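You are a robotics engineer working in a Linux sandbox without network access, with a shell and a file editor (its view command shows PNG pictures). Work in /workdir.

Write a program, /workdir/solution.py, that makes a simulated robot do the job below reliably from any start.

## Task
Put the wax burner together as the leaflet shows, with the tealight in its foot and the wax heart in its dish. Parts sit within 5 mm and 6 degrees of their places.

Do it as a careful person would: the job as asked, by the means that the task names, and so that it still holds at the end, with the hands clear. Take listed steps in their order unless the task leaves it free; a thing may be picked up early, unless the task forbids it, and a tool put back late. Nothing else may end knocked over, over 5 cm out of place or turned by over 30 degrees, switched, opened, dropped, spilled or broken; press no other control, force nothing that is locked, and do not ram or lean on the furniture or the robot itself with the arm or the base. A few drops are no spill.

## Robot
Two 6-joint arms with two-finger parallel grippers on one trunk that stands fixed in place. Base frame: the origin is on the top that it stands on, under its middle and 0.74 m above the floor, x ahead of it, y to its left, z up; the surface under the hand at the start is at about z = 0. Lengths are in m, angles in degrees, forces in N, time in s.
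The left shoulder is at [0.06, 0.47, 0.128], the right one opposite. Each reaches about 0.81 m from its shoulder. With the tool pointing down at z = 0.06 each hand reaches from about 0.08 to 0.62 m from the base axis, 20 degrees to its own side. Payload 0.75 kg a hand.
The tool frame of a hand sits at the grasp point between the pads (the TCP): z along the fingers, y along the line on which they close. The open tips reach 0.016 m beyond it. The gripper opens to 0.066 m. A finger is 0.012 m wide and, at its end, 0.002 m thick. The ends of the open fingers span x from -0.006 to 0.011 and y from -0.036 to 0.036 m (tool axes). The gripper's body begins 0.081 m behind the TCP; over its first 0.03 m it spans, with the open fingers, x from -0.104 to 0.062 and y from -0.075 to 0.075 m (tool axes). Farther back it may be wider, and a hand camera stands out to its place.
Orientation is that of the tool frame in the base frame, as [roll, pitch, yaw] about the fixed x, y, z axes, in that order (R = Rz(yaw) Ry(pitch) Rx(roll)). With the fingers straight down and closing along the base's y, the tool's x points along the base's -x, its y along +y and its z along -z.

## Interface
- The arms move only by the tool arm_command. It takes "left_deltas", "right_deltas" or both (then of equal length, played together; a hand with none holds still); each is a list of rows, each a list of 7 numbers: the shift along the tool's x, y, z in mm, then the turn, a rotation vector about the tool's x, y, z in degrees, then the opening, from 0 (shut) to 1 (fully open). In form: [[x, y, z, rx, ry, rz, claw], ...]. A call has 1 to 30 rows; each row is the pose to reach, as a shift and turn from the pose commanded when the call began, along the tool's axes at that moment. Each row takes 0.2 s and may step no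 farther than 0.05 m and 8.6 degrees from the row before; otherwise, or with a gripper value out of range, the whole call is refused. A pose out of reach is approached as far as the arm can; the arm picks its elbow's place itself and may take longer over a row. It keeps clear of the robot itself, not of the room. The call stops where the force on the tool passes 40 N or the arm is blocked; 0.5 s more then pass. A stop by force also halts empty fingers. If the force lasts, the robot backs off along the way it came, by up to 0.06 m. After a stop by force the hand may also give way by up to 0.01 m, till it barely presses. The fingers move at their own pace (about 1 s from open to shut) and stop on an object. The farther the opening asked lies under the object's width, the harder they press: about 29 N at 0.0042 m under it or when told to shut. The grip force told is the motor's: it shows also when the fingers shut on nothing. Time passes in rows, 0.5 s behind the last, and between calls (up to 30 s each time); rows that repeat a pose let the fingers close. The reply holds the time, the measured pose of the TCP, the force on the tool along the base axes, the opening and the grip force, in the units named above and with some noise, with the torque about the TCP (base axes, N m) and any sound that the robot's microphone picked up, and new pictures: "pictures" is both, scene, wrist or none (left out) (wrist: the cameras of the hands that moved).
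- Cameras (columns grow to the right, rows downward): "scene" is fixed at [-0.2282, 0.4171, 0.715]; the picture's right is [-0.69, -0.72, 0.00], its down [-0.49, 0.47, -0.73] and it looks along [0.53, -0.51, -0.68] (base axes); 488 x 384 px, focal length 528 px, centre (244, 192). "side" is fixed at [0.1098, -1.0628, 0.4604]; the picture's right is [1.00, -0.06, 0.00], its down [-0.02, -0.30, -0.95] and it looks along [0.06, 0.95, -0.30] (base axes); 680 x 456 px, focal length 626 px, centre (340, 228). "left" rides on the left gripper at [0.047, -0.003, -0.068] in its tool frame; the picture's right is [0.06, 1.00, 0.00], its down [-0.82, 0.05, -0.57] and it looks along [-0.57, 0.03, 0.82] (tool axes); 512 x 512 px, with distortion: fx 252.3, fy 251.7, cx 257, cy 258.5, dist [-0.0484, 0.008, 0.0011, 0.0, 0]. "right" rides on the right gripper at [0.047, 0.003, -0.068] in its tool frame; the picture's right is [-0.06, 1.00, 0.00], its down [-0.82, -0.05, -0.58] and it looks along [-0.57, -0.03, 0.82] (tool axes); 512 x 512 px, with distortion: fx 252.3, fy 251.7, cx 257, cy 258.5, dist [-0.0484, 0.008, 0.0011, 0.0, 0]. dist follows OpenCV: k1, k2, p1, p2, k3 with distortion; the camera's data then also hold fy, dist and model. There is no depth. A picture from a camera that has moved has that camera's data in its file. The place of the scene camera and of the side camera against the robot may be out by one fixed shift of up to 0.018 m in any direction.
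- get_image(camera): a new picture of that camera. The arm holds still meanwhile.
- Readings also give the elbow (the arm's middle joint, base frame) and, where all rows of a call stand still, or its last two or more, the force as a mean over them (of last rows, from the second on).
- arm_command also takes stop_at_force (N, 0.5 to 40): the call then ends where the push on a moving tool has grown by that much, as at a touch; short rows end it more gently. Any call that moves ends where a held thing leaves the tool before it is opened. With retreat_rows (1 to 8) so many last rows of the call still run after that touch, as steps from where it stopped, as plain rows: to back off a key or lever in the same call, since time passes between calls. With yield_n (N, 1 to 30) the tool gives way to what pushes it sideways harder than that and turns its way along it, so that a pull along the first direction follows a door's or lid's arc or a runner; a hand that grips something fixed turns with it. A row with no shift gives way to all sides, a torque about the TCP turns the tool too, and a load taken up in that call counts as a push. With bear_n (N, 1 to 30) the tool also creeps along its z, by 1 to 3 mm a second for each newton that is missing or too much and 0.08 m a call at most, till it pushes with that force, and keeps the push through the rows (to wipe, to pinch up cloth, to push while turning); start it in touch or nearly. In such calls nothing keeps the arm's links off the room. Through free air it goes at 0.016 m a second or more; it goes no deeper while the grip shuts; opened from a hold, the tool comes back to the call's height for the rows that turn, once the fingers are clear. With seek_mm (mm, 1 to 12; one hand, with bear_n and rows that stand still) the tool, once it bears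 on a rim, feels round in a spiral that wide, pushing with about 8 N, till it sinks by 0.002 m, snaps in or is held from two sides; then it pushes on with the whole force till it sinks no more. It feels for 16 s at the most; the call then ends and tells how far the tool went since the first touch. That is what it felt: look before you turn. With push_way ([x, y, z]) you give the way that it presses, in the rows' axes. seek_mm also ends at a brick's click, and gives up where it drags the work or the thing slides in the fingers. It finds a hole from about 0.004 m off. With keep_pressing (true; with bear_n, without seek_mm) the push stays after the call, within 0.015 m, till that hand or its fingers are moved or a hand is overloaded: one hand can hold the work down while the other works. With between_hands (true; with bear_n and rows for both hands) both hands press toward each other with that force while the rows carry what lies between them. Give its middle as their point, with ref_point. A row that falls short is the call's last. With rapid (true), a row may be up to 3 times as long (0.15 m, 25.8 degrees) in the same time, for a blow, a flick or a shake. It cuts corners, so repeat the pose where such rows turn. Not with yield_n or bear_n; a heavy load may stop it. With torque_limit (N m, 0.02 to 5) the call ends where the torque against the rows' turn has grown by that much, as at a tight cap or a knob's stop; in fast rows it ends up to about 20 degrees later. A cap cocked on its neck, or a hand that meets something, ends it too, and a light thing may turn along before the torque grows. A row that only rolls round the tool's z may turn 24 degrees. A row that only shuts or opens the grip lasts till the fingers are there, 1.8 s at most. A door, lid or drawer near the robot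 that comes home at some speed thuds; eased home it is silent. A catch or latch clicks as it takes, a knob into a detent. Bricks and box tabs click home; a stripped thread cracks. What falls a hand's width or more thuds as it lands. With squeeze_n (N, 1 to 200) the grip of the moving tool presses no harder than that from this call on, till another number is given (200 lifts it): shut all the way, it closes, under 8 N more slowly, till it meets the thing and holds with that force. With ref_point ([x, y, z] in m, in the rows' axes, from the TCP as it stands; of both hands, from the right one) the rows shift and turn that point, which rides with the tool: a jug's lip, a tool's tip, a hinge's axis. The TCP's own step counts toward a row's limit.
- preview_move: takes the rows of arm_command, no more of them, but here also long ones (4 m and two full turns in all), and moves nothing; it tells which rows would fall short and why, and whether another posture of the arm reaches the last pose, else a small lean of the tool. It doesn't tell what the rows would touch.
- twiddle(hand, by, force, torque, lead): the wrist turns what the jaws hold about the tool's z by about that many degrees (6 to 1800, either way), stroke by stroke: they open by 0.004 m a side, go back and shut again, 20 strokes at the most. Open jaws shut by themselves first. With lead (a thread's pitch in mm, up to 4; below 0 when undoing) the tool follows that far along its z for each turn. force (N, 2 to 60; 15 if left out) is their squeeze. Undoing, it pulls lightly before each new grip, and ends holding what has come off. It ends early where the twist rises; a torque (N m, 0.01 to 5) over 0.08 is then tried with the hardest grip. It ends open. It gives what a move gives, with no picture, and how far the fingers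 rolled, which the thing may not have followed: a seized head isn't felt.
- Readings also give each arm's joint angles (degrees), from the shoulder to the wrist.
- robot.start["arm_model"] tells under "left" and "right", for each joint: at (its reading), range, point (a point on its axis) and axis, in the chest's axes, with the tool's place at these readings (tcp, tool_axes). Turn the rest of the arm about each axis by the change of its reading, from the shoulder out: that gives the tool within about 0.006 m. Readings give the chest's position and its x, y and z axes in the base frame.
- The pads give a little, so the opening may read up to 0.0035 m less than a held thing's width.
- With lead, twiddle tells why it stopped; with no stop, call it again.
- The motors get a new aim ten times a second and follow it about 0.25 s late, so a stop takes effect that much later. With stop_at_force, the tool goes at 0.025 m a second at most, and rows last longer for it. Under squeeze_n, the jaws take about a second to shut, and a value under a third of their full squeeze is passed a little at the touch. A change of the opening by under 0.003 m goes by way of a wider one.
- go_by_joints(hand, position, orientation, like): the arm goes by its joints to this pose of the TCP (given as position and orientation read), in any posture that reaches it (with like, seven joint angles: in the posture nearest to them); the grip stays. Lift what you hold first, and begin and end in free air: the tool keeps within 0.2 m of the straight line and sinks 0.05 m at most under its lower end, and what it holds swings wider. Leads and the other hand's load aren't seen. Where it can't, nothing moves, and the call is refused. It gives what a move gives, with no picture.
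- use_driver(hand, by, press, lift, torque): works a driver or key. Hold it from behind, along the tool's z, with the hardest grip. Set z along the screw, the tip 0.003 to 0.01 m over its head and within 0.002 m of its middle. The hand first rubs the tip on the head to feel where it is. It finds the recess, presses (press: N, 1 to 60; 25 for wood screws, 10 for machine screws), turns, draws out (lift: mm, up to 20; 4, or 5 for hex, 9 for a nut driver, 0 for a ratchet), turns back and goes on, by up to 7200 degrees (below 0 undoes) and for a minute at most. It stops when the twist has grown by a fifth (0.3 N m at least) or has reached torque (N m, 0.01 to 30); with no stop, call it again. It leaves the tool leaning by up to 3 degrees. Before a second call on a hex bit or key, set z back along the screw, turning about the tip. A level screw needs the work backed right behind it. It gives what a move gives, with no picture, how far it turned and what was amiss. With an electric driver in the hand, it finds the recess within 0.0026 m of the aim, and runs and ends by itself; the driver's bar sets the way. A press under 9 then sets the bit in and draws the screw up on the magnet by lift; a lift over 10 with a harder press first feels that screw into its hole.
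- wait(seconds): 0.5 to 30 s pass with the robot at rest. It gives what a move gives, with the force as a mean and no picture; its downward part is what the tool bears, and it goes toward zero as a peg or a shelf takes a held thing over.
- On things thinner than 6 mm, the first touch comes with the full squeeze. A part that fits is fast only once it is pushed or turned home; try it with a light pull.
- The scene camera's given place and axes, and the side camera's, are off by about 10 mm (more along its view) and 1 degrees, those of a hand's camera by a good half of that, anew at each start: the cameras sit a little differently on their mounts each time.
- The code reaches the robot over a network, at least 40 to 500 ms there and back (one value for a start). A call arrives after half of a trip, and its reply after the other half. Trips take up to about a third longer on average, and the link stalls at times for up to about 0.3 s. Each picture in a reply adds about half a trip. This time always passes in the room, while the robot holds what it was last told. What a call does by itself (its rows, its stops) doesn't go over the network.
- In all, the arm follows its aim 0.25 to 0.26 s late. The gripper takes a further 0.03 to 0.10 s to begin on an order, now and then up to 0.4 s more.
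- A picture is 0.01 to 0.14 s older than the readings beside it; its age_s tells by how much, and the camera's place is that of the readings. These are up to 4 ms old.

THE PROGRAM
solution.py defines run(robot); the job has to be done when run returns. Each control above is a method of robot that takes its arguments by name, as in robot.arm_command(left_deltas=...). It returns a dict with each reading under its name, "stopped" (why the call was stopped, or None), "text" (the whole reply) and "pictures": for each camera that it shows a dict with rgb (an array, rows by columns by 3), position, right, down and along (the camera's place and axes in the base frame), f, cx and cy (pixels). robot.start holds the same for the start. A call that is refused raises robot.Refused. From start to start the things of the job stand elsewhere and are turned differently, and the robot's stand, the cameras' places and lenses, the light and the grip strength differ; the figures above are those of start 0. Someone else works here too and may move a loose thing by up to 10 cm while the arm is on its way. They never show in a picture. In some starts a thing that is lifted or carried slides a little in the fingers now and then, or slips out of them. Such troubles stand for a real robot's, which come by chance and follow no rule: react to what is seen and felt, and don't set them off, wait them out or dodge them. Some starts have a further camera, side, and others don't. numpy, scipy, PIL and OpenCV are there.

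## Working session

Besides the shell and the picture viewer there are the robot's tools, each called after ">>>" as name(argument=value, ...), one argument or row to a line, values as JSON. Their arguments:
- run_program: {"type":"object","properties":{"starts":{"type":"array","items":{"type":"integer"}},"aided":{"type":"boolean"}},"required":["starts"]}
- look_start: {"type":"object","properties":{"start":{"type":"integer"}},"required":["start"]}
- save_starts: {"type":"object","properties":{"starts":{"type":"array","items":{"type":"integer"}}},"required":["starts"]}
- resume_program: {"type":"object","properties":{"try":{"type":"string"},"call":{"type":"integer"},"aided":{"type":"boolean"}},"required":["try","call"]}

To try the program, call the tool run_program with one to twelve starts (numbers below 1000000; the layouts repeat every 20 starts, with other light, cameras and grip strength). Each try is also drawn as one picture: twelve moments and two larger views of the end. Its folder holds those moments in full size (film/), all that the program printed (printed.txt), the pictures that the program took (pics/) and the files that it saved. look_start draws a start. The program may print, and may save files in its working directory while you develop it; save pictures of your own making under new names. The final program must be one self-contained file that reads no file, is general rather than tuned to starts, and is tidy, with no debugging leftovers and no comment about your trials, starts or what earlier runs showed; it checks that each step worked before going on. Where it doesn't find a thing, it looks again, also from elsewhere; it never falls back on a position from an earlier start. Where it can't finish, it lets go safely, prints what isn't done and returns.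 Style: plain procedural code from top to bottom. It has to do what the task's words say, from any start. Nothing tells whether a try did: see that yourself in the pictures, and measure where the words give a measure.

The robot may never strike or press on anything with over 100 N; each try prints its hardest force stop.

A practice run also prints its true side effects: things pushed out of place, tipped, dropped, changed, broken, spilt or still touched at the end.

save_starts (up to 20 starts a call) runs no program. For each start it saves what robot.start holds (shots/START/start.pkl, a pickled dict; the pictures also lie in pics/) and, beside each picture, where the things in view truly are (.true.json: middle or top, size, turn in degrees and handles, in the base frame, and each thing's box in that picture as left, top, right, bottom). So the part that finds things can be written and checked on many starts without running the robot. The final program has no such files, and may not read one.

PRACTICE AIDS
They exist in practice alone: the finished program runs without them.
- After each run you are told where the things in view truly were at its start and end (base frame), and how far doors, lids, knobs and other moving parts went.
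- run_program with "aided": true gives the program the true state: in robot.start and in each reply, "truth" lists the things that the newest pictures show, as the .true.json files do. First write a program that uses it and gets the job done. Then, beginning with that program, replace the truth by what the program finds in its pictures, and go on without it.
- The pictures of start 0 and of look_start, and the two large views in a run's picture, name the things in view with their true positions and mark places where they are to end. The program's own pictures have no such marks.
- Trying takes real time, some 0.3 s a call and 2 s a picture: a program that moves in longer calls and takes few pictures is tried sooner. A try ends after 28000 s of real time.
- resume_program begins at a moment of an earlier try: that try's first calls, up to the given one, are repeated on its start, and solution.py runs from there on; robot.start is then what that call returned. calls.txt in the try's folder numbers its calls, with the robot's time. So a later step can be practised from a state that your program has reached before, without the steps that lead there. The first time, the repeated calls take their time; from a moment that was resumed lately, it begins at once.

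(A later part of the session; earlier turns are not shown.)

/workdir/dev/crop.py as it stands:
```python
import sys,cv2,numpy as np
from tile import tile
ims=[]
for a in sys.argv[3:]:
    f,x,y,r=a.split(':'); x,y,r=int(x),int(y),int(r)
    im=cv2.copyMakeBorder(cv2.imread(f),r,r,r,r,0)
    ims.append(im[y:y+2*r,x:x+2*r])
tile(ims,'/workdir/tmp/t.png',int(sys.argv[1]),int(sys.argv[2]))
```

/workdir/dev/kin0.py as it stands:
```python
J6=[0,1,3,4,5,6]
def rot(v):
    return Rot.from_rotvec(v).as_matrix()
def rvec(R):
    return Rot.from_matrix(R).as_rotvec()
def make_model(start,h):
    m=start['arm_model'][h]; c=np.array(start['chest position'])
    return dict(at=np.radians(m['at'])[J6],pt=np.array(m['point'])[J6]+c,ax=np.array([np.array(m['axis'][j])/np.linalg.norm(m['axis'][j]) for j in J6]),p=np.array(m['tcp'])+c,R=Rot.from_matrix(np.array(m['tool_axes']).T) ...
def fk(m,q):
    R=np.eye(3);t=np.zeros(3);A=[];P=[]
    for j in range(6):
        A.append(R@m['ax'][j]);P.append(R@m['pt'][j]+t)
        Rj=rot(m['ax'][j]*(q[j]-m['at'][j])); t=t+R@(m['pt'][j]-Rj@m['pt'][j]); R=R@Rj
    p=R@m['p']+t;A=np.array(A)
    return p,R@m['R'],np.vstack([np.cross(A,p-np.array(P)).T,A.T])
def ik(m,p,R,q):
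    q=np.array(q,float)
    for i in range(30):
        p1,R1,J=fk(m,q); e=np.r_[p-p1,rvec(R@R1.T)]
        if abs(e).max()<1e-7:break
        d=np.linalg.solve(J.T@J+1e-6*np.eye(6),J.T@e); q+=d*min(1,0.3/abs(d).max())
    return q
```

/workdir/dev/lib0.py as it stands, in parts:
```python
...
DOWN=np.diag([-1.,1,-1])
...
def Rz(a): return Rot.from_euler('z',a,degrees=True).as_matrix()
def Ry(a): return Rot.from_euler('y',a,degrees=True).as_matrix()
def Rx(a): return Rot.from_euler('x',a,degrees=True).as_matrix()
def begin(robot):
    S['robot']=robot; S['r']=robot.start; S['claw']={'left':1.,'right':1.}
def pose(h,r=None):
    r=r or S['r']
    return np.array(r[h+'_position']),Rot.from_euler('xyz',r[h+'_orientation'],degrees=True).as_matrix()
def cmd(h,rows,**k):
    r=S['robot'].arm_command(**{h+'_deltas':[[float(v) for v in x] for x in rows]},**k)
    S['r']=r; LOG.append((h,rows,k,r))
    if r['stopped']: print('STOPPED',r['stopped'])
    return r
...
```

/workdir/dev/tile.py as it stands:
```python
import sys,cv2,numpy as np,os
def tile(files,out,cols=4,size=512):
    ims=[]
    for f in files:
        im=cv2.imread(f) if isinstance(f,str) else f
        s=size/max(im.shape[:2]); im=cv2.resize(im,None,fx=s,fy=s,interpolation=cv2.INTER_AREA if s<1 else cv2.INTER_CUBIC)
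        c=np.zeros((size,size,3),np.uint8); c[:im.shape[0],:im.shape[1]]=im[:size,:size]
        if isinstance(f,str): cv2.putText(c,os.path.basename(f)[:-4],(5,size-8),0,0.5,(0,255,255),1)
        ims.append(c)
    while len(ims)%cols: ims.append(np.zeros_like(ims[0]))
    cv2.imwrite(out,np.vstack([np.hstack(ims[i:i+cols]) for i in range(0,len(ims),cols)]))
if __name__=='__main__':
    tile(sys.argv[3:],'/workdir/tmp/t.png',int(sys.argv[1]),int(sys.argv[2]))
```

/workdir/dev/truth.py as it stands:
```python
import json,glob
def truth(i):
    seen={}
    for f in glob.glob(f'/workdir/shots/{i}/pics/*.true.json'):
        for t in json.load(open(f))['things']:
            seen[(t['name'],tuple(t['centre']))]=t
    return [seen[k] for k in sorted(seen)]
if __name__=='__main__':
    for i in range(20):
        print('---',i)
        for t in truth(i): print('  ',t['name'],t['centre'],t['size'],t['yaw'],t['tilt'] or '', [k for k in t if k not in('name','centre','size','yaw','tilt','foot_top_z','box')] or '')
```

```bash
cd /workdir; ls runs; for d in $(ls -d runs/*/ | tail -2); do grep -v "^left_\|^right_\|^chest" $d/printed.txt | sed 's/qik-q.*//; s/  */ /g' | cut -c1-600; done; grep -h qik $d/printed.txt | sed 's/.*qik-q//' | sed -n '1p;4p;20p'
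```

```text
002_start0
003_start0
003_start1
start 0.0 q-qc [0. 0. 0. 0. 0. 0.] tau [-0.23 0.03 0.06 -0.12 0.04 0.02] dp [0. 0. 0.] 
wait 20.8 q-qc [ 0.03 -0.05 0.16 0. -0.11 0.03] tau [ 0.13 0.28 -0.2 0.1 -0.31 -0.03] dp [-0.2 0. -0.5] 
{'stopped': None, 'text': 'every row is in reach', 'every row is in reach': '', 'truth': [{'name': 'white tealight', 'centre': [0.28, -0.239, 0.017], 'size': [0.038, 0.038, 0.016], 'yaw': 4.0, 'tilt': 0, 'foot_top_z': [0.009, 0.025]}, {'name': 'brass leg', 'centre': [0.203, 0.17, 0.058], 'size': [0.01, 0.01, 0.096], 'yaw': -90.0, 'tilt': 0, 'foot_top_z': [0.01, 0.106]}, {'name': 'brass leg', 'centre': [0.203, 0.225, 0.058], 'size': [0.01, 0.01, 0.096], 'yaw': -90.0, 'tilt': 0, 'foot_top_z': [0.01, 0.106]}, {'name': 'brass leg', 'centre': [0.203, 0.28, 0.058], 'size': [0.01, 0.01, 0.096], 'yaw'
{'stopped': None, 'text': 'left hand would fall short: row 1 (row 1: joint 5 at its end (1 is at the shoulder); short by 0.413 m and 0.0 degrees; no clear posture reaches the last pose from here)', 'left hand would fall short': 'row 1 (row 1: joint 5 at its end (1 is at the shoulder); short by 0.413 m and 0.0 degrees; no clear posture reaches the last pose from here)', 'truth': [{'name': 'white tealight', 'centre': [0.28, -0.239, 0.017], 'size': [0.038, 0.038, 0.016], 'yaw': 4.0, 'tilt': 0, 'foot_top_z': [0.009, 0.025]}, {'name': 'brass leg', 'centre': [0.203, 0.17, 0.058], 'size': [0.01, 0.01
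right goto [ 0.25 -0.3 0.22] err [ 2.8 1.6 -1.7] [ 0.2 -0.2 0. ] F [1.9, 1.8, 2.2] q [41.6, -19.2, 0.0, 111.7, 0.1, 87.3, 41.6]
moved 26.0 q-qc [-0.12 -0.4 -0.21 -0.25 0.23 0.35] tau [ 0.21 -0.72 -0.53 0.06 -0.03 -0. ] dp [1.4 1.2 4.3] 
wait 27.1 q-qc [-0.08 -0.19 -0.19 -0.28 0.2 0.23] tau [-0.31 -0.12 0.19 -0.1 0.2 0.03] dp [1.3 0.8 2.5] 
wait 28.2 q-qc [-0.09 -0.14 -0.24 -0.27 0.3 0.21] tau [ 0.19 -0.44 -0.15 0.14 0.06 0.02] dp [1.3 0.9 2.3] 
wait 29.8 q-qc [-0.08 -0.14 -0.18 -0.27 0.24 0.23] tau [ 0.61 -0.55 -0.42 0.31 -0.1 0.04] dp [1.2 0.9 2. ] 
wait 32.4 q-qc [-0.09 -0.14 -0.15 -0.26 0.31 0.21] tau [-0.21 -0.3 -0.14 -0.03 0.03 0.04] dp [1.1 1.2 1.7] 
wait 37.1 q-qc [-0.07 -0.06 -0.16 -0.26 0.34 0.23] tau [-0.18 -0.33 -0.01 -0.04 0.11 0.03] dp [1. 1.1 1.1] 
wait 45.7 q-qc [-0.08 -0.03 -0.03 -0.21 0.27 0.11] tau [ 0.15 -0.54 0.13 0.05 0.3 -0. ] dp [0.8 1.3 0.1] 
wait 62.3 q-qc [ 0.02 0.05 0.01 -0.35 0.28 0.26] tau [0.32 0.04 0.29 0.17 0.2 0.04] dp [ 0.5 1.2 -0.7] 
wait 92.9 q-qc [ 0. 0.14 0. -0.29 0.29 0.13] tau [ 0.37 0.24 0.18 0.1 0.03 -0.02] dp [ 0.5 1.1 -1.4] 
wait 123.5 q-qc [ 0.02 0.15 0.04 -0.3 0.24 0.16] tau [ 0.14 0.03 -0.09 0.06 -0.07 0. ] dp [ 0.4 1. -1.7] 
step 0.25 124.4 q-qc [-0.09 0.45 -0.09 -0.62 0.02 0.17] tau [ 0.45 -0.26 -0.94 0.14 -0.52 -0.02] dp [ 2.8 0.4 -3. ] 
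step 0.50 125.2 q-qc [-0.26 0.73 -0.21 -0.39 -0.12 -0.02] tau [-0.45 -0.02 -1.22 -0.28 -0.86 -0.04] dp [ 3.8 -0.5 -4.2] 
step 0.75 126.0 q-qc [-0.1 0.79 0.1 -0.46 -0.47 0.14] tau [ 0.36 -0.11 -1.56 0.09 -1.16 -0.02] dp [ 2.9 -1. -6.3] 
step 1.00 126.9 q-qc [ 0.15 1. -0.21 -0.72 -0.11 0.37] tau [ 0.03 0.1 -1.34 0.05 -1.07 0.04] dp [ 2. -1.8 -6.3] 
step 1.25 127.7 q-qc [-0.02 0.92 -0.18 -0.56 -0.16 0.12] tau [-0.02 -0.09 -1.45 -0.03 -1.07 -0.02] dp [ 2.7 -1.4 -5.9] 
step 1.50 128.5 q-qc [ 0.02 0.97 -0.14 -0.59 -0.32 0.16] tau [ 0.08 0.37 -1.08 0.02 -1.02 0.01] dp [ 2.7 -1.9 -6.2] 
step 2.00 129.3 q-qc [ 0.07 0.79 0.02 -0.56 -0.18 0.07] tau [ 0.1 0.34 -1.42 -0.01 -1.2 0.01] dp [ 1.7 -0.9 -6. ] 
step 3.00 130.2 q-qc [ 0.29 0.8 -0.17 -0.78 -0.14 0.15] tau [-0.33 0.14 -1.47 -0.16 -1.19 0.02] dp [ 1.1 -1.9 -4.8] 
step 2.75 131.0 q-qc [ 0.38 0.48 0.19 -0.39 0.15 0.3 ] tau [0.19 0.66 1.19 0.05 0.45 0.03] dp [-1.8 -0. -5. ] 
step 2.50 131.8 q-qc [ 0.37 0.28 0.35 -0.21 0.15 0.31] tau [0.39 0.22 0.18 0.19 0.13 0.01] dp [-2.6 0.6 -4.5] 
step 2.25 132.9 q-qc [ 0.16 -0.05 0.2 -0.3 0.34 0.14] tau [-0.11 0.55 1.27 0.01 0.73 0.03] dp [-1. 1.7 -1.3] 
step 2.00 133.7 q-qc [ 0.29 -0.15 0.22 -0.23 0.5 0.24] tau [-0.03 0.63 1.42 -0.02 0.81 0.01] dp [-2.5 1.9 -0.8] 
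step 1.75 134.5 q-qc [ 0.25 -0.2 0.43 -0.19 0.54 0.2 ] tau [ 0.13 -0. 1.08 0.1 0.86 0.03] dp [-2.7 2.9 -1.7] 
step 1.50 135.4 q-qc [ 0.29 -0.33 0.54 -0.04 0.13 0.17] tau [ 0.1 -0.1 0.51 0.07 0.47 0. ] dp [-3.1 1.8 -0.9] 
step 1.00 136.2 q-qc [ 0.02 -0.25 0.48 -0.05 0.28 0.04] tau [-0.13 0.11 1.14 0.02 0.87 0.04] dp [-1.2 2.8 -1.4] 
step 0.00 137.0 q-qc [ 0.01 -0.33 0.51 -0.13 0.44 0.26] tau [0. 0.37 1.26 0.05 0.82 0.01] dp [-1.3 3.6 -1.1] 
step -2.00 137.9 q-qc [-0.05 -0.13 0.39 -0.06 0.4 0.13] tau [0.31 0.28 1.61 0.24 1.14 0.04] dp [-0.8 2.9 -2. ] 
dither 142.0 q-qc [ 0.14 0.52 0.05 -0.31 0.26 0.29] tau [ 0.12 0.12 -0.04 0.05 -0.02 -0. ] dp [-0.3 0.3 -4.7] 
wait 144.6 q-qc [ 0.14 0.56 -0.04 -0.31 0.31 0.28] tau [ 0.19 -0.13 -0.1 0.11 0.02 0.02] dp [-0.2 0.1 -4.5] 
wait 175.2 q-qc [ 0.14 0.44 -0.07 -0.34 0.16 0.29] tau [ 0.11 0.28 0.17 0.06 0.03 -0.01] dp [ 0.1 -0.3 -3.2] 
go 176.6 q-qc [ 0.3 0.64 0.05 -0.76 -0.23 0.44] tau [-0.07 -0.2 -1.51 -0.05 -1.04 -0.01] dp [ 0.7 -1.2 -4.9] 
dither 180.9 q-qc [ 0.24 0.47 -0.03 -0.5 0.3 0.27] tau [ 0.14 0.16 0.24 0.03 0.05 -0.01] dp [-0.4 0.1 -3.9] 
clock: 180.9
left joints allow a turn about the tool's z of: [180.0, -170.0]
start 0.0 q-qc [0. 0. 0. 0. 0. 0.] tau [ 0.14 -0. -0.09 0.09 -0.07 -0. ] dp [0. 0. 0.] 
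wait 20.7 q-qc [-0.03 -0.05 0.03 0.08 -0.03 -0.03] tau [-0.14 -0.36 -0.33 -0.1 -0.04 0.02] dp [-0.1 0. 0.2] 
{'stopped': None, 'text': 'every row is in reach', 'every row is in reach': '', 'truth': [{'name': 'white tealight', 'centre': [0.343, 0.104, 0.017], 'size': [0.038, 0.038, 0.016], 'yaw': 64.0, 'tilt': 0, 'foot_top_z': [0.009, 0.025]}, {'name': 'brass leg', 'centre': [0.153, 0.17, 0.058], 'size': [0.01, 0.01, 0.096], 'yaw': -90.0, 'tilt': 0, 'foot_top_z': [0.01, 0.106]}, {'name': 'brass leg', 'centre': [0.153, 0.225, 0.058], 'size': [0.01, 0.01, 0.096], 'yaw': -90.0, 'tilt': 0, 'foot_top_z': [0.01, 0.106]}, {'name': 'brass leg', 'centre': [0.153, 0.28, 0.058], 'size': [0.01, 0.01, 0.096], 'yaw
{'stopped': None, 'text': 'left hand would fall short: row 1 (row 1: the arm is stretched; short by 0.413 m and 0.0 degrees; no clear posture reaches the last pose from here)', 'left hand would fall short': 'row 1 (row 1: the arm is stretched; short by 0.413 m and 0.0 degrees; no clear posture reaches the last pose from here)', 'truth': [{'name': 'white tealight', 'centre': [0.343, 0.104, 0.017], 'size': [0.038, 0.038, 0.016], 'yaw': 64.0, 'tilt': 0, 'foot_top_z': [0.009, 0.025]}, {'name': 'brass leg', 'centre': [0.153, 0.17, 0.058], 'size': [0.01, 0.01, 0.096], 'yaw': -90.0, 'tilt': 0, 'foot_
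right goto [ 0.25 -0.3 0.22] err [0.2 3. 0.7] [ 0.2 -0.1 -0.2] F [2.4, 1.7, 1.0] q [42.2, -19.4, 0.0, 111.4, 0.1, 87.8, 42.4]
moved 26.4 q-qc [ 0.08 -0.4 0.76 -0.6 -0. 0.72] tau [-0.12 0.11 1.3 -0.04 0.94 0.01] dp [-0.3 3.6 -1.6] 
wait 27.6 q-qc [ 0.08 -0.34 0.66 -0.6 0.03 0.73] tau [-0.48 0.18 0.97 -0.19 0.73 -0.01] dp [-0.2 3.3 -1.5] 
wait 28.8 q-qc [ 0.04 -0.33 0.69 -0.6 -0.11 0.69] tau [ 0.4 0.41 1.29 0.12 0.84 -0.01] dp [ 0.2 3.1 -1.6] 
wait 30.5 q-qc [ 0.06 -0.3 0.61 -0.6 -0.06 0.7 ] tau [-0.2 0.01 0.93 -0.09 0.73 -0.02] dp [ 0.2 2.9 -1.4] 
wait 33.2 q-qc [ 0.08 -0.31 0.61 -0.62 -0.15 0.74] tau [ 0.04 -0.02 0.83 0.01 0.67 -0. ] dp [ 0.2 2.6 -1.2] 
wait 38.0 q-qc [ 0.09 -0.24 0.47 -0.62 -0.07 0.46] tau [-0.02 -0.06 0.8 0.05 0.51 0.01] dp [ 0.3 2.2 -0.9] 
wait 46.7 q-qc [ 0.19 -0.08 0.23 -0.77 0.01 0.61] tau [ 0.17 -0.3 0.32 0.12 0.31 0. ] dp [ 0.4 1.3 -0.8] 
wait 63.4 q-qc [ 0.2 0.05 0.11 -0.72 0.11 0.51] tau [-0.12 0.32 0.37 -0.03 0.12 -0.01] dp [ 0.3 0.9 -1.1] 
wait 94.2 q-qc [ 0.29 0.05 0.22 -0.82 0.11 0.54] tau [ 0.05 0.44 0.55 0.03 0.2 -0.01] dp [-0.2 1.1 -1.8] 
wait 124.9 q-qc [ 0.31 0.06 0.25 -0.83 0.05 0.57] tau [0.35 0.26 0.27 0.17 0.05 0.01] dp [-0.3 1. -2.1] 
step 0.25 125.8 q-qc [ 0.02 0.36 0.08 -0.58 -0.25 0.26] tau [ 0. -0.18 -0.92 -0.08 -0.56 -0.05] dp [ 1.9 -0.2 -3. ] 
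step 0.50 126.7 q-qc [ 0.12 0.65 -0.24 -0.82 0.03 0.43] tau [-0.28 0.09 -0.42 -0.16 -0.45 -0.03] dp [ 2.2 -0.8 -3.5] 
step 0.75 127.7 q-qc [ 0.26 0.87 -0.36 -1. -0.13 0.61] tau [-0.14 0.16 -1.13 -0.05 -0.94 0. ] dp [ 2.2 -2.2 -4.3] 
step 1.00 128.6 q-qc [ 0.02 1.09 -0.24 -0.84 -0.37 0.4 ] tau [-0.03 -0.18 -1.41 -0.08 -0.97 -0.04] dp [ 3.7 -2.2 -6.6] 
step 1.25 129.5 q-qc [ 0.03 1.11 -0.19 -0.74 -0.42 0.34] tau [-0.33 0.12 -1.31 -0.2 -1.06 -0.01] dp [ 3.3 -2.4 -7. ] 
step 1.50 130.4 q-qc [-0.12 0.96 -0.11 -0.59 -0.45 0.12] tau [-0.31 -0.11 -1.61 -0.17 -1.21 -0. ] dp [ 3.8 -1.7 -6.3] 
step 2.00 131.4 q-qc [-0.04 1.11 -0.25 -0.71 -0.31 0.22] tau [-0.09 0. -1.45 -0.1 -1.11 -0.01] dp [ 3.7 -2.1 -6.6] 
step 3.00 132.3 q-qc [ 0.13 0.98 -0.2 -0.82 -0.3 0.31] tau [-0.34 0.15 -1.43 -0.14 -1.17 -0.02] dp [ 2.6 -2.1 -5.9] 
step 2.75 133.2 q-qc [ 0.39 0.66 0.13 -0.57 -0.06 0.57] tau [-0.16 -0.11 -0.26 -0.01 -0.18 0.03] dp [-0.9 -0.9 -5.8] 
step 2.50 134.1 q-qc [ 0.3 0.38 0.38 -0.36 0.04 0.49] tau [-0.07 0.12 -0.02 0.03 0.03 0.04] dp [-1.5 0.6 -5.3] 
step 2.25 135.1 q-qc [ 0.48 0.17 0.48 -0.67 0.28 0.61] tau [-0.08 0.61 1.34 -0.01 0.79 0.03] dp [-2.4 1.8 -4.6] 
step 2.00 136.0 q-qc [ 0.38 -0.16 0.78 -0.49 0.09 0.54] tau [-0.09 0.25 1.2 0.01 0.87 0.04] dp [-2.6 2.7 -3.7] 
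step 1.75 136.9 q-qc [ 0.31 -0.3 0.67 -0.67 0.05 0.34] tau [0.05 0.29 1.11 0.08 0.73 0.01] dp [-1.5 2.8 -1.9] 
step 1.50 137.8 q-qc [ 0.29 -0.21 0.49 -0.56 0.32 0.39] tau [0.22 0.17 1.39 0.12 0.94 0.03] dp [-1.7 2.7 -1.8] 
step 1.00 138.8 q-qc [ 0.38 -0.25 0.48 -0.5 0.42 0.58] tau [ 0.4 0.63 1.49 0.21 0.89 -0. ] dp [-2.7 2.6 -1.5] 
step 0.00 139.7 q-qc [ 0.35 -0.05 0.45 -0.42 0.45 0.62] tau [ 0.45 -0.08 1.11 0.23 0.9 0.01] dp [-2.7 2.3 -2.9] 
step -2.00 140.6 q-qc [ 0.22 -0.13 0.48 -0.35 0.45 0.7 ] tau [-0.62 -0.1 1.27 -0.17 1.05 -0.01] dp [-2.1 2.7 -2.6] 
dither 144.8 q-qc [ 0.14 0.59 0.1 -0.4 0.05 0.23] tau [-0.22 0.31 0.27 -0.05 0.03 0.04] dp [ 0.2 -0.1 -5.3] 
wait 147.5 q-qc [ 0.14 0.54 0.1 -0.41 -0.01 0.23] tau [-0.16 0.27 -0.09 -0.04 -0.2 0. ] dp [ 0.3 -0.2 -4.9] 
wait 178.2 q-qc [ 0.15 0.37 0.04 -0.47 0.03 0.36] tau [-0.03 -0.48 -0.59 -0.07 -0.24 -0.02] dp [ 0.3 -0.1 -3.2] 
go 179.5 q-qc [ 0.18 0.94 -0.17 -0.74 -0.4 0.32] tau [ 0.41 -0.19 -1.55 0.11 -1.1 -0.04] dp [ 2.1 -2.5 -5.7] 
dither 183.9 q-qc [ 0.09 0.32 -0.02 -0.6 0.05 0.17] tau [-0.23 -0.22 -0.39 -0.1 -0.13 -0.04] dp [ 1.2 0.2 -2.4] 
clock: 183.9
left joints allow a turn about the tool's z of: [180.0, -170.0]
 [-0.   0.1 -0.1  0.   0.1  0. ]
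 [ 0.1  0.1 -0.1  0.   0.1  0.1]
 [ 0.   0.1 -0.1 -0.   0.1  0.1]
```

```bash
cd /workdir
cat > dev/exp3.py <<'E'
def run(robot):
    begin(robot)
    T={t['name']:np.array(t['centre']) for t in robot.start['truth']}
    F=T['wooden ring']-[0.05,0.185,0.027]
    M={h:make_model(robot.start,h) for h in('left','right')}
    C={h:[pose(h)[0],DOWN] for h in M}
    D=[]
    def go(h,p1,R1,claw=1,pic=True,tag=''):
        p0,R0=C[h]; p1=np.array(p1); w=rvec(R1@R0.T)
        n=int(max(1,np.ceil(np.linalg.norm(p1-p0)/0.03),np.ceil(np.degrees(np.linalg.norm(w))/7)))
        P=[(p0+(p1-p0)*s,rot(w*s)@R0) for s in np.linspace(0,1,n+1)[1:]]
        P+=P[-1:]*2
        rows=[list(R0.T@(p-p0)*1000)+list(np.degrees(rvec(R0.T@R)))+[claw] for p,R in P]
        r=cmd(h,rows,**(dict(pictures='wrist') if pic else {})); D.append(dict(h=h,c0=C[h],c=[p1,R1],r=r,tag=tag)); C[h]=[p1,R1]
    def nat(h,p,tilt,yaw=0,roll=0):
        d=np.array(p)-M[h]['pt'][1]
        return Rz(np.degrees(np.arctan2(d[1],d[0])))@Ry(-tilt)@Rx(roll)@Rz(yaw)@DOWN
    def ok(h,p,R): return np.linalg.norm(np.array(p)-R[:,2]*0.2-M[h]['pt'][1])<0.585
    park={'left':[0.25,0.36,0.22],'right':[0.25,-0.36,0.22]}
    for h in M: go(h,park[h],nat(h,park[h],0),tag='park')
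    rng=np.random.default_rng(1)
    for h,sg in(('left',1),('right',-1)):
        for c in (0.75,0.5,0.3,0.15,0,1): go(h,*C[h],claw=c,tag='claw')
        k=0
        while k<20:
            if k<14: p=F+[rng.uniform(-.06,.04),sg*rng.uniform(-.03,.07),rng.uniform(.10,.22)]
            else: p=F+[rng.uniform(-.08,.06),sg*rng.uniform(.12,.25),rng.uniform(.16,.25)]
            if k in(0,13): p[2]=0.2
            if h=='left' and p[1]-F[1]>0.03: p[2]=max(p[2],0.14)
            R=nat(h,p,rng.uniform(-10,28),rng.uniform(-50,50),rng.uniform(-10,10))
            if ok(h,p,R): go(h,p,R,tag='view'); k+=1
        for i in range(2): go(h,*C[h],tag='same')
        go(h,park[h],nat(h,park[h],0),pic=False)
    pickle.dump(dict(start=robot.start,D=D,F=F),open('data.pkl','wb'))
E
cat dev/lib0.py dev/kin0.py dev/exp3.py > solution.py
```

```text
(no output)
```

>>> run_program(
  starts=[0,1,2,18],
  aided=true,
)

```text
start 0: the program ran to its end; ended at 128 s after 60 calls; force stops 0; side effects: none; picture: runs/004_start0/film.png
truly, at the start (base frame, m): white tealight middle [0.28, -0.239, 0.017], turned 4.0 degrees; brass leg middle [0.203, 0.17, 0.058], turned -90.0 degrees; brass leg middle [0.203, 0.225, 0.058], turned -90.0 degrees; brass leg middle [0.203, 0.28, 0.058], turned -90.0 degrees; wooden ring middle [0.323, 0.225, 0.027], turned -60.0 degrees; green wax dish middle [0.289, -0.161, 0.024], turned 91.0 degrees; large pink wax heart middle [0.163, -0.039, 0.017], turned -38.0 degrees; burner foot middle [0.273, 0.04, 0.02], turned -90.0 degrees; wax burner board middle [0.273, 0.04, 0.013], turned -90.0 degrees; wax burner leaflet middle [0.531, 0.049, 0.133], turned -91.0 degrees
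truly, at the end (base frame, m): white tealight middle [0.28, -0.239, 0.017], turned 4.0 degrees; brass leg middle [0.203, 0.17, 0.058], turned -90.0 degrees; brass leg middle [0.203, 0.225, 0.058], turned -90.0 degrees; brass leg middle [0.203, 0.28, 0.058], turned -90.0 degrees; wooden ring middle [0.323, 0.225, 0.027], turned -60.0 degrees; green wax dish middle [0.289, -0.161, 0.024], turned 91.0 degrees; large pink wax heart middle [0.163, -0.039, 0.017], turned -38.0 degrees; burner foot middle [0.273, 0.04, 0.02], turned -90.0 degrees; wax burner board middle [0.273, 0.04, 0.013], turned -90.0 degrees; wax burner leaflet middle [0.531, 0.049, 0.133], turned -91.0 degrees

start 1: the program ran to its end; ended at 138 s after 60 calls; force stops 0; side effects: none; picture: runs/004_start1/film.png
truly, at the start (base frame, m): white tealight middle [0.343, 0.104, 0.017], turned 64.0 degrees; brass leg middle [0.153, 0.17, 0.058], turned -90.0 degrees; brass leg middle [0.153, 0.225, 0.058], turned -90.0 degrees; brass leg middle [0.153, 0.28, 0.058], turned -90.0 degrees; wooden ring middle [0.273, 0.225, 0.027], turned -60.0 degrees; green wax dish middle [0.232, -0.267, 0.022], turned -147.0 degrees; large pink wax heart middle [0.113, -0.216, 0.017], turned 121.0 degrees; wax burner leaflet middle [0.483, 0.04, 0.133], turned -90.0 degrees; burner foot middle [0.223, 0.04, 0.02], turned -90.0 degrees; wax burner board middle [0.223, 0.04, 0.013], turned -90.0 degrees
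truly, at the end (base frame, m): white tealight middle [0.343, 0.104, 0.017], turned 64.0 degrees; brass leg middle [0.153, 0.17, 0.058], turned -90.0 degrees; brass leg middle [0.153, 0.225, 0.058], turned -90.0 degrees; brass leg middle [0.153, 0.28, 0.058], turned -90.0 degrees; wooden ring middle [0.273, 0.225, 0.027], turned -60.0 degrees; green wax dish middle [0.232, -0.267, 0.022], turned -147.0 degrees; large pink wax heart middle [0.113, -0.216, 0.017], turned 121.0 degrees; burner foot middle [0.223, 0.04, 0.02], turned -90.0 degrees; wax burner board middle [0.223, 0.04, 0.013], turned -90.0 degrees; wax burner leaflet middle [0.483, 0.04, 0.133], turned -90.0 degrees

start 2: the program ran to its end; ended at 134 s after 60 calls; force stops 0; side effects: none; picture: runs/004_start2/film.png
truly, at the start (base frame, m): white tealight middle [0.252, -0.017, 0.017], turned -51.0 degrees; brass leg middle [0.153, 0.22, 0.058], turned -90.0 degrees; brass leg middle [0.153, 0.275, 0.058], turned -90.0 degrees; brass leg middle [0.153, 0.33, 0.058], turned -90.0 degrees; wooden ring middle [0.273, 0.275, 0.027], turned -60.0 degrees; green wax dish middle [0.216, -0.131, 0.024], turned 118.0 degrees; large pink wax heart middle [0.124, -0.184, 0.017], turned 86.0 degrees; wax burner leaflet middle [0.469, 0.033, 0.133], turned -90.0 degrees; burner foot middle [0.223, 0.09, 0.02], turned -90.0 degrees; wax burner board middle [0.223, 0.09, 0.013], turned -90.0 degrees
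truly, at the end (base frame, m): white tealight middle [0.252, -0.017, 0.017], turned -51.0 degrees; brass leg middle [0.153, 0.22, 0.058], turned -90.0 degrees; brass leg middle [0.153, 0.275, 0.058], turned -90.0 degrees; brass leg middle [0.153, 0.33, 0.058], turned -90.0 degrees; wooden ring middle [0.273, 0.275, 0.027], turned -60.0 degrees; green wax dish middle [0.216, -0.131, 0.024], turned 118.0 degrees; large pink wax heart middle [0.124, -0.184, 0.017], turned 86.0 degrees; burner foot middle [0.223, 0.09, 0.02], turned -90.0 degrees; wax burner board middle [0.223, 0.09, 0.013], turned -90.0 degrees; wax burner leaflet middle [0.469, 0.033, 0.133], turned -90.0 degrees

start 18: the program ran to its end; ended at 155 s after 60 calls; force stops 0; side effects: none; picture: runs/004_start18/film.png
truly, at the start (base frame, m): white tealight middle [0.203, -0.095, 0.017], turned 176.0 degrees; brass leg middle [0.253, 0.07, 0.058], turned -90.0 degrees; brass leg middle [0.253, 0.125, 0.058], turned -90.0 degrees; brass leg middle [0.253, 0.18, 0.058], turned -90.0 degrees; wooden ring middle [0.373, 0.125, 0.027], turned -60.0 degrees; green wax dish middle [0.415, -0.193, 0.024], turned 96.0 degrees; large pink wax heart middle [0.426, -0.105, 0.017], turned -157.0 degrees; burner foot middle [0.323, -0.06, 0.02], turned -90.0 degrees; wax burner board middle [0.323, -0.06, 0.013], turned -90.0 degrees; wax burner leaflet middle [0.578, -0.074, 0.133], turned -90.0 degrees
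truly, at the end (base frame, m): white tealight middle [0.203, -0.095, 0.017], turned 176.0 degrees; brass leg middle [0.253, 0.07, 0.058], turned -90.0 degrees; brass leg middle [0.253, 0.125, 0.058], turned -90.0 degrees; brass leg middle [0.253, 0.18, 0.058], turned -90.0 degrees; wooden ring middle [0.373, 0.125, 0.027], turned -60.0 degrees; green wax dish middle [0.415, -0.193, 0.024], turned 96.0 degrees; large pink wax heart middle [0.426, -0.105, 0.017], turned -157.0 degrees; burner foot middle [0.323, -0.06, 0.02], turned -90.0 degrees; wax burner board middle [0.323, -0.06, 0.013], turned -90.0 degrees; wax burner leaflet middle [0.578, -0.074, 0.133], turned -90.0 degrees
```

```bash
cd /workdir; df -h . | tail -1; python3 dev/tile.py 6 300 $(ls runs/004_start1/pics/*.png | grep -v 000_ | sed -n '1p;2p;5p;7p;9p;12p;16p;20p;23p;25p;27p;33p;36p;40p;44p;50p;52p;54p')
```

```text
/dev/vda        252G  1.8G   80G   3% /
```

View /workdir/tmp/t.png

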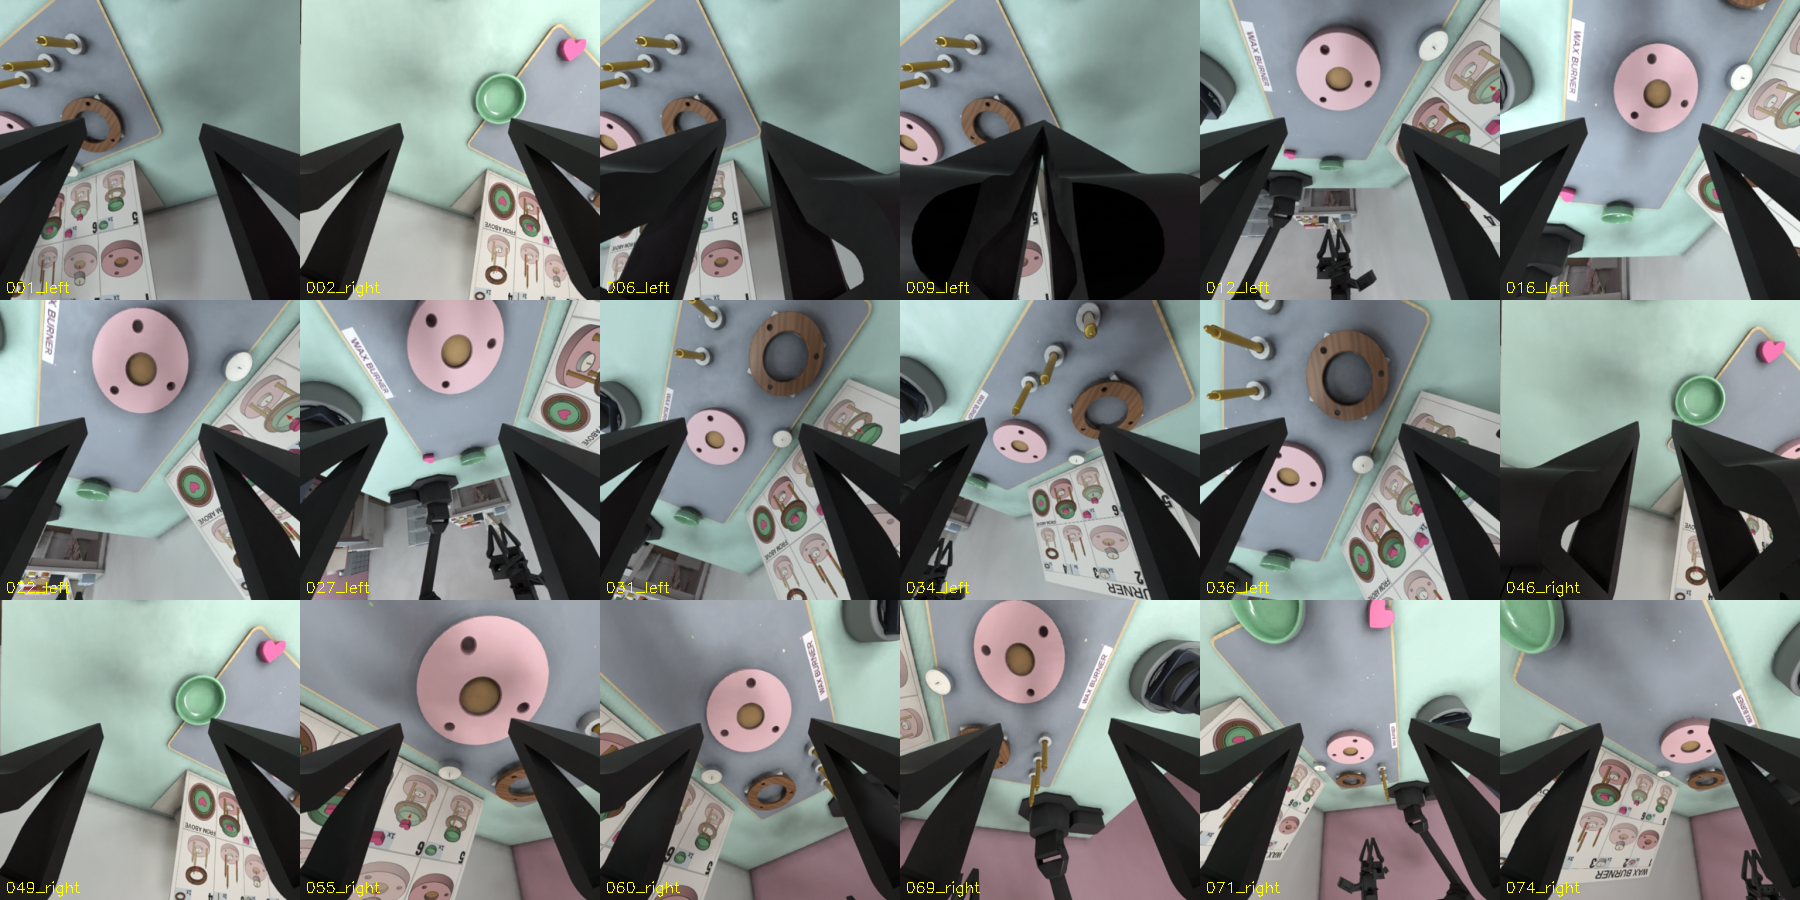

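```bash
cd /workdir; python3 -c "import matplotlib" ; cat > dev/chroma.py <<'E'
import pickle,cv2,numpy as np
from tile import tile
ims=[]
for s in (0,1,2,18):
    D=pickle.load(open(f'/workdir/runs/004_start{s}/data.pkl','rb'))['D']
    for h in ('left','right'):
        px=[]
        for d in D:
            if d['h']==h and d['tag'] in('view','park'):
                im=cv2.GaussianBlur(d['r']['pictures'][h]['rgb'].astype(np.float32),(0,0),1)[:200]
                g=np.abs(cv2.Sobel(im,-1,1,0)).sum(2)+np.abs(cv2.Sobel(im,-1,0,1)).sum(2)
                px.append(im[(g<70)&(im.max(2)>45)])
        px=np.vstack(px); L=np.log(px+4)
        x=((L[:,0]-L[:,1]+0.8)*200).astype(int).clip(0,399); y=((0.5-(L[:,2]-L[:,1]))*200).astype(int).clip(0,399)
        n=np.zeros((400,400)); c=np.zeros((400,400,3)); np.add.at(n,(y,x),1); np.add.at(c,(y,x),px)
        o=np.where(n[...,None]>2,c/np.maximum(n,1)[...,None],0).astype(np.uint8)[...,::-1].copy()
        for k in range(0,400,40): o[::4,k]=90; o[(k+20),::4]=90
        o[::2,160]=255;o[100,::2]=255
        ims.append(o)
tile(ims,'/workdir/tmp/t.png',4,400)
E
python3 dev/chroma.py
```

```text
Traceback (most recent call last):
  File "<string>", line 1, in <module>
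    import matplotlib
ModuleNotFoundError: No module named 'matplotlib'
```

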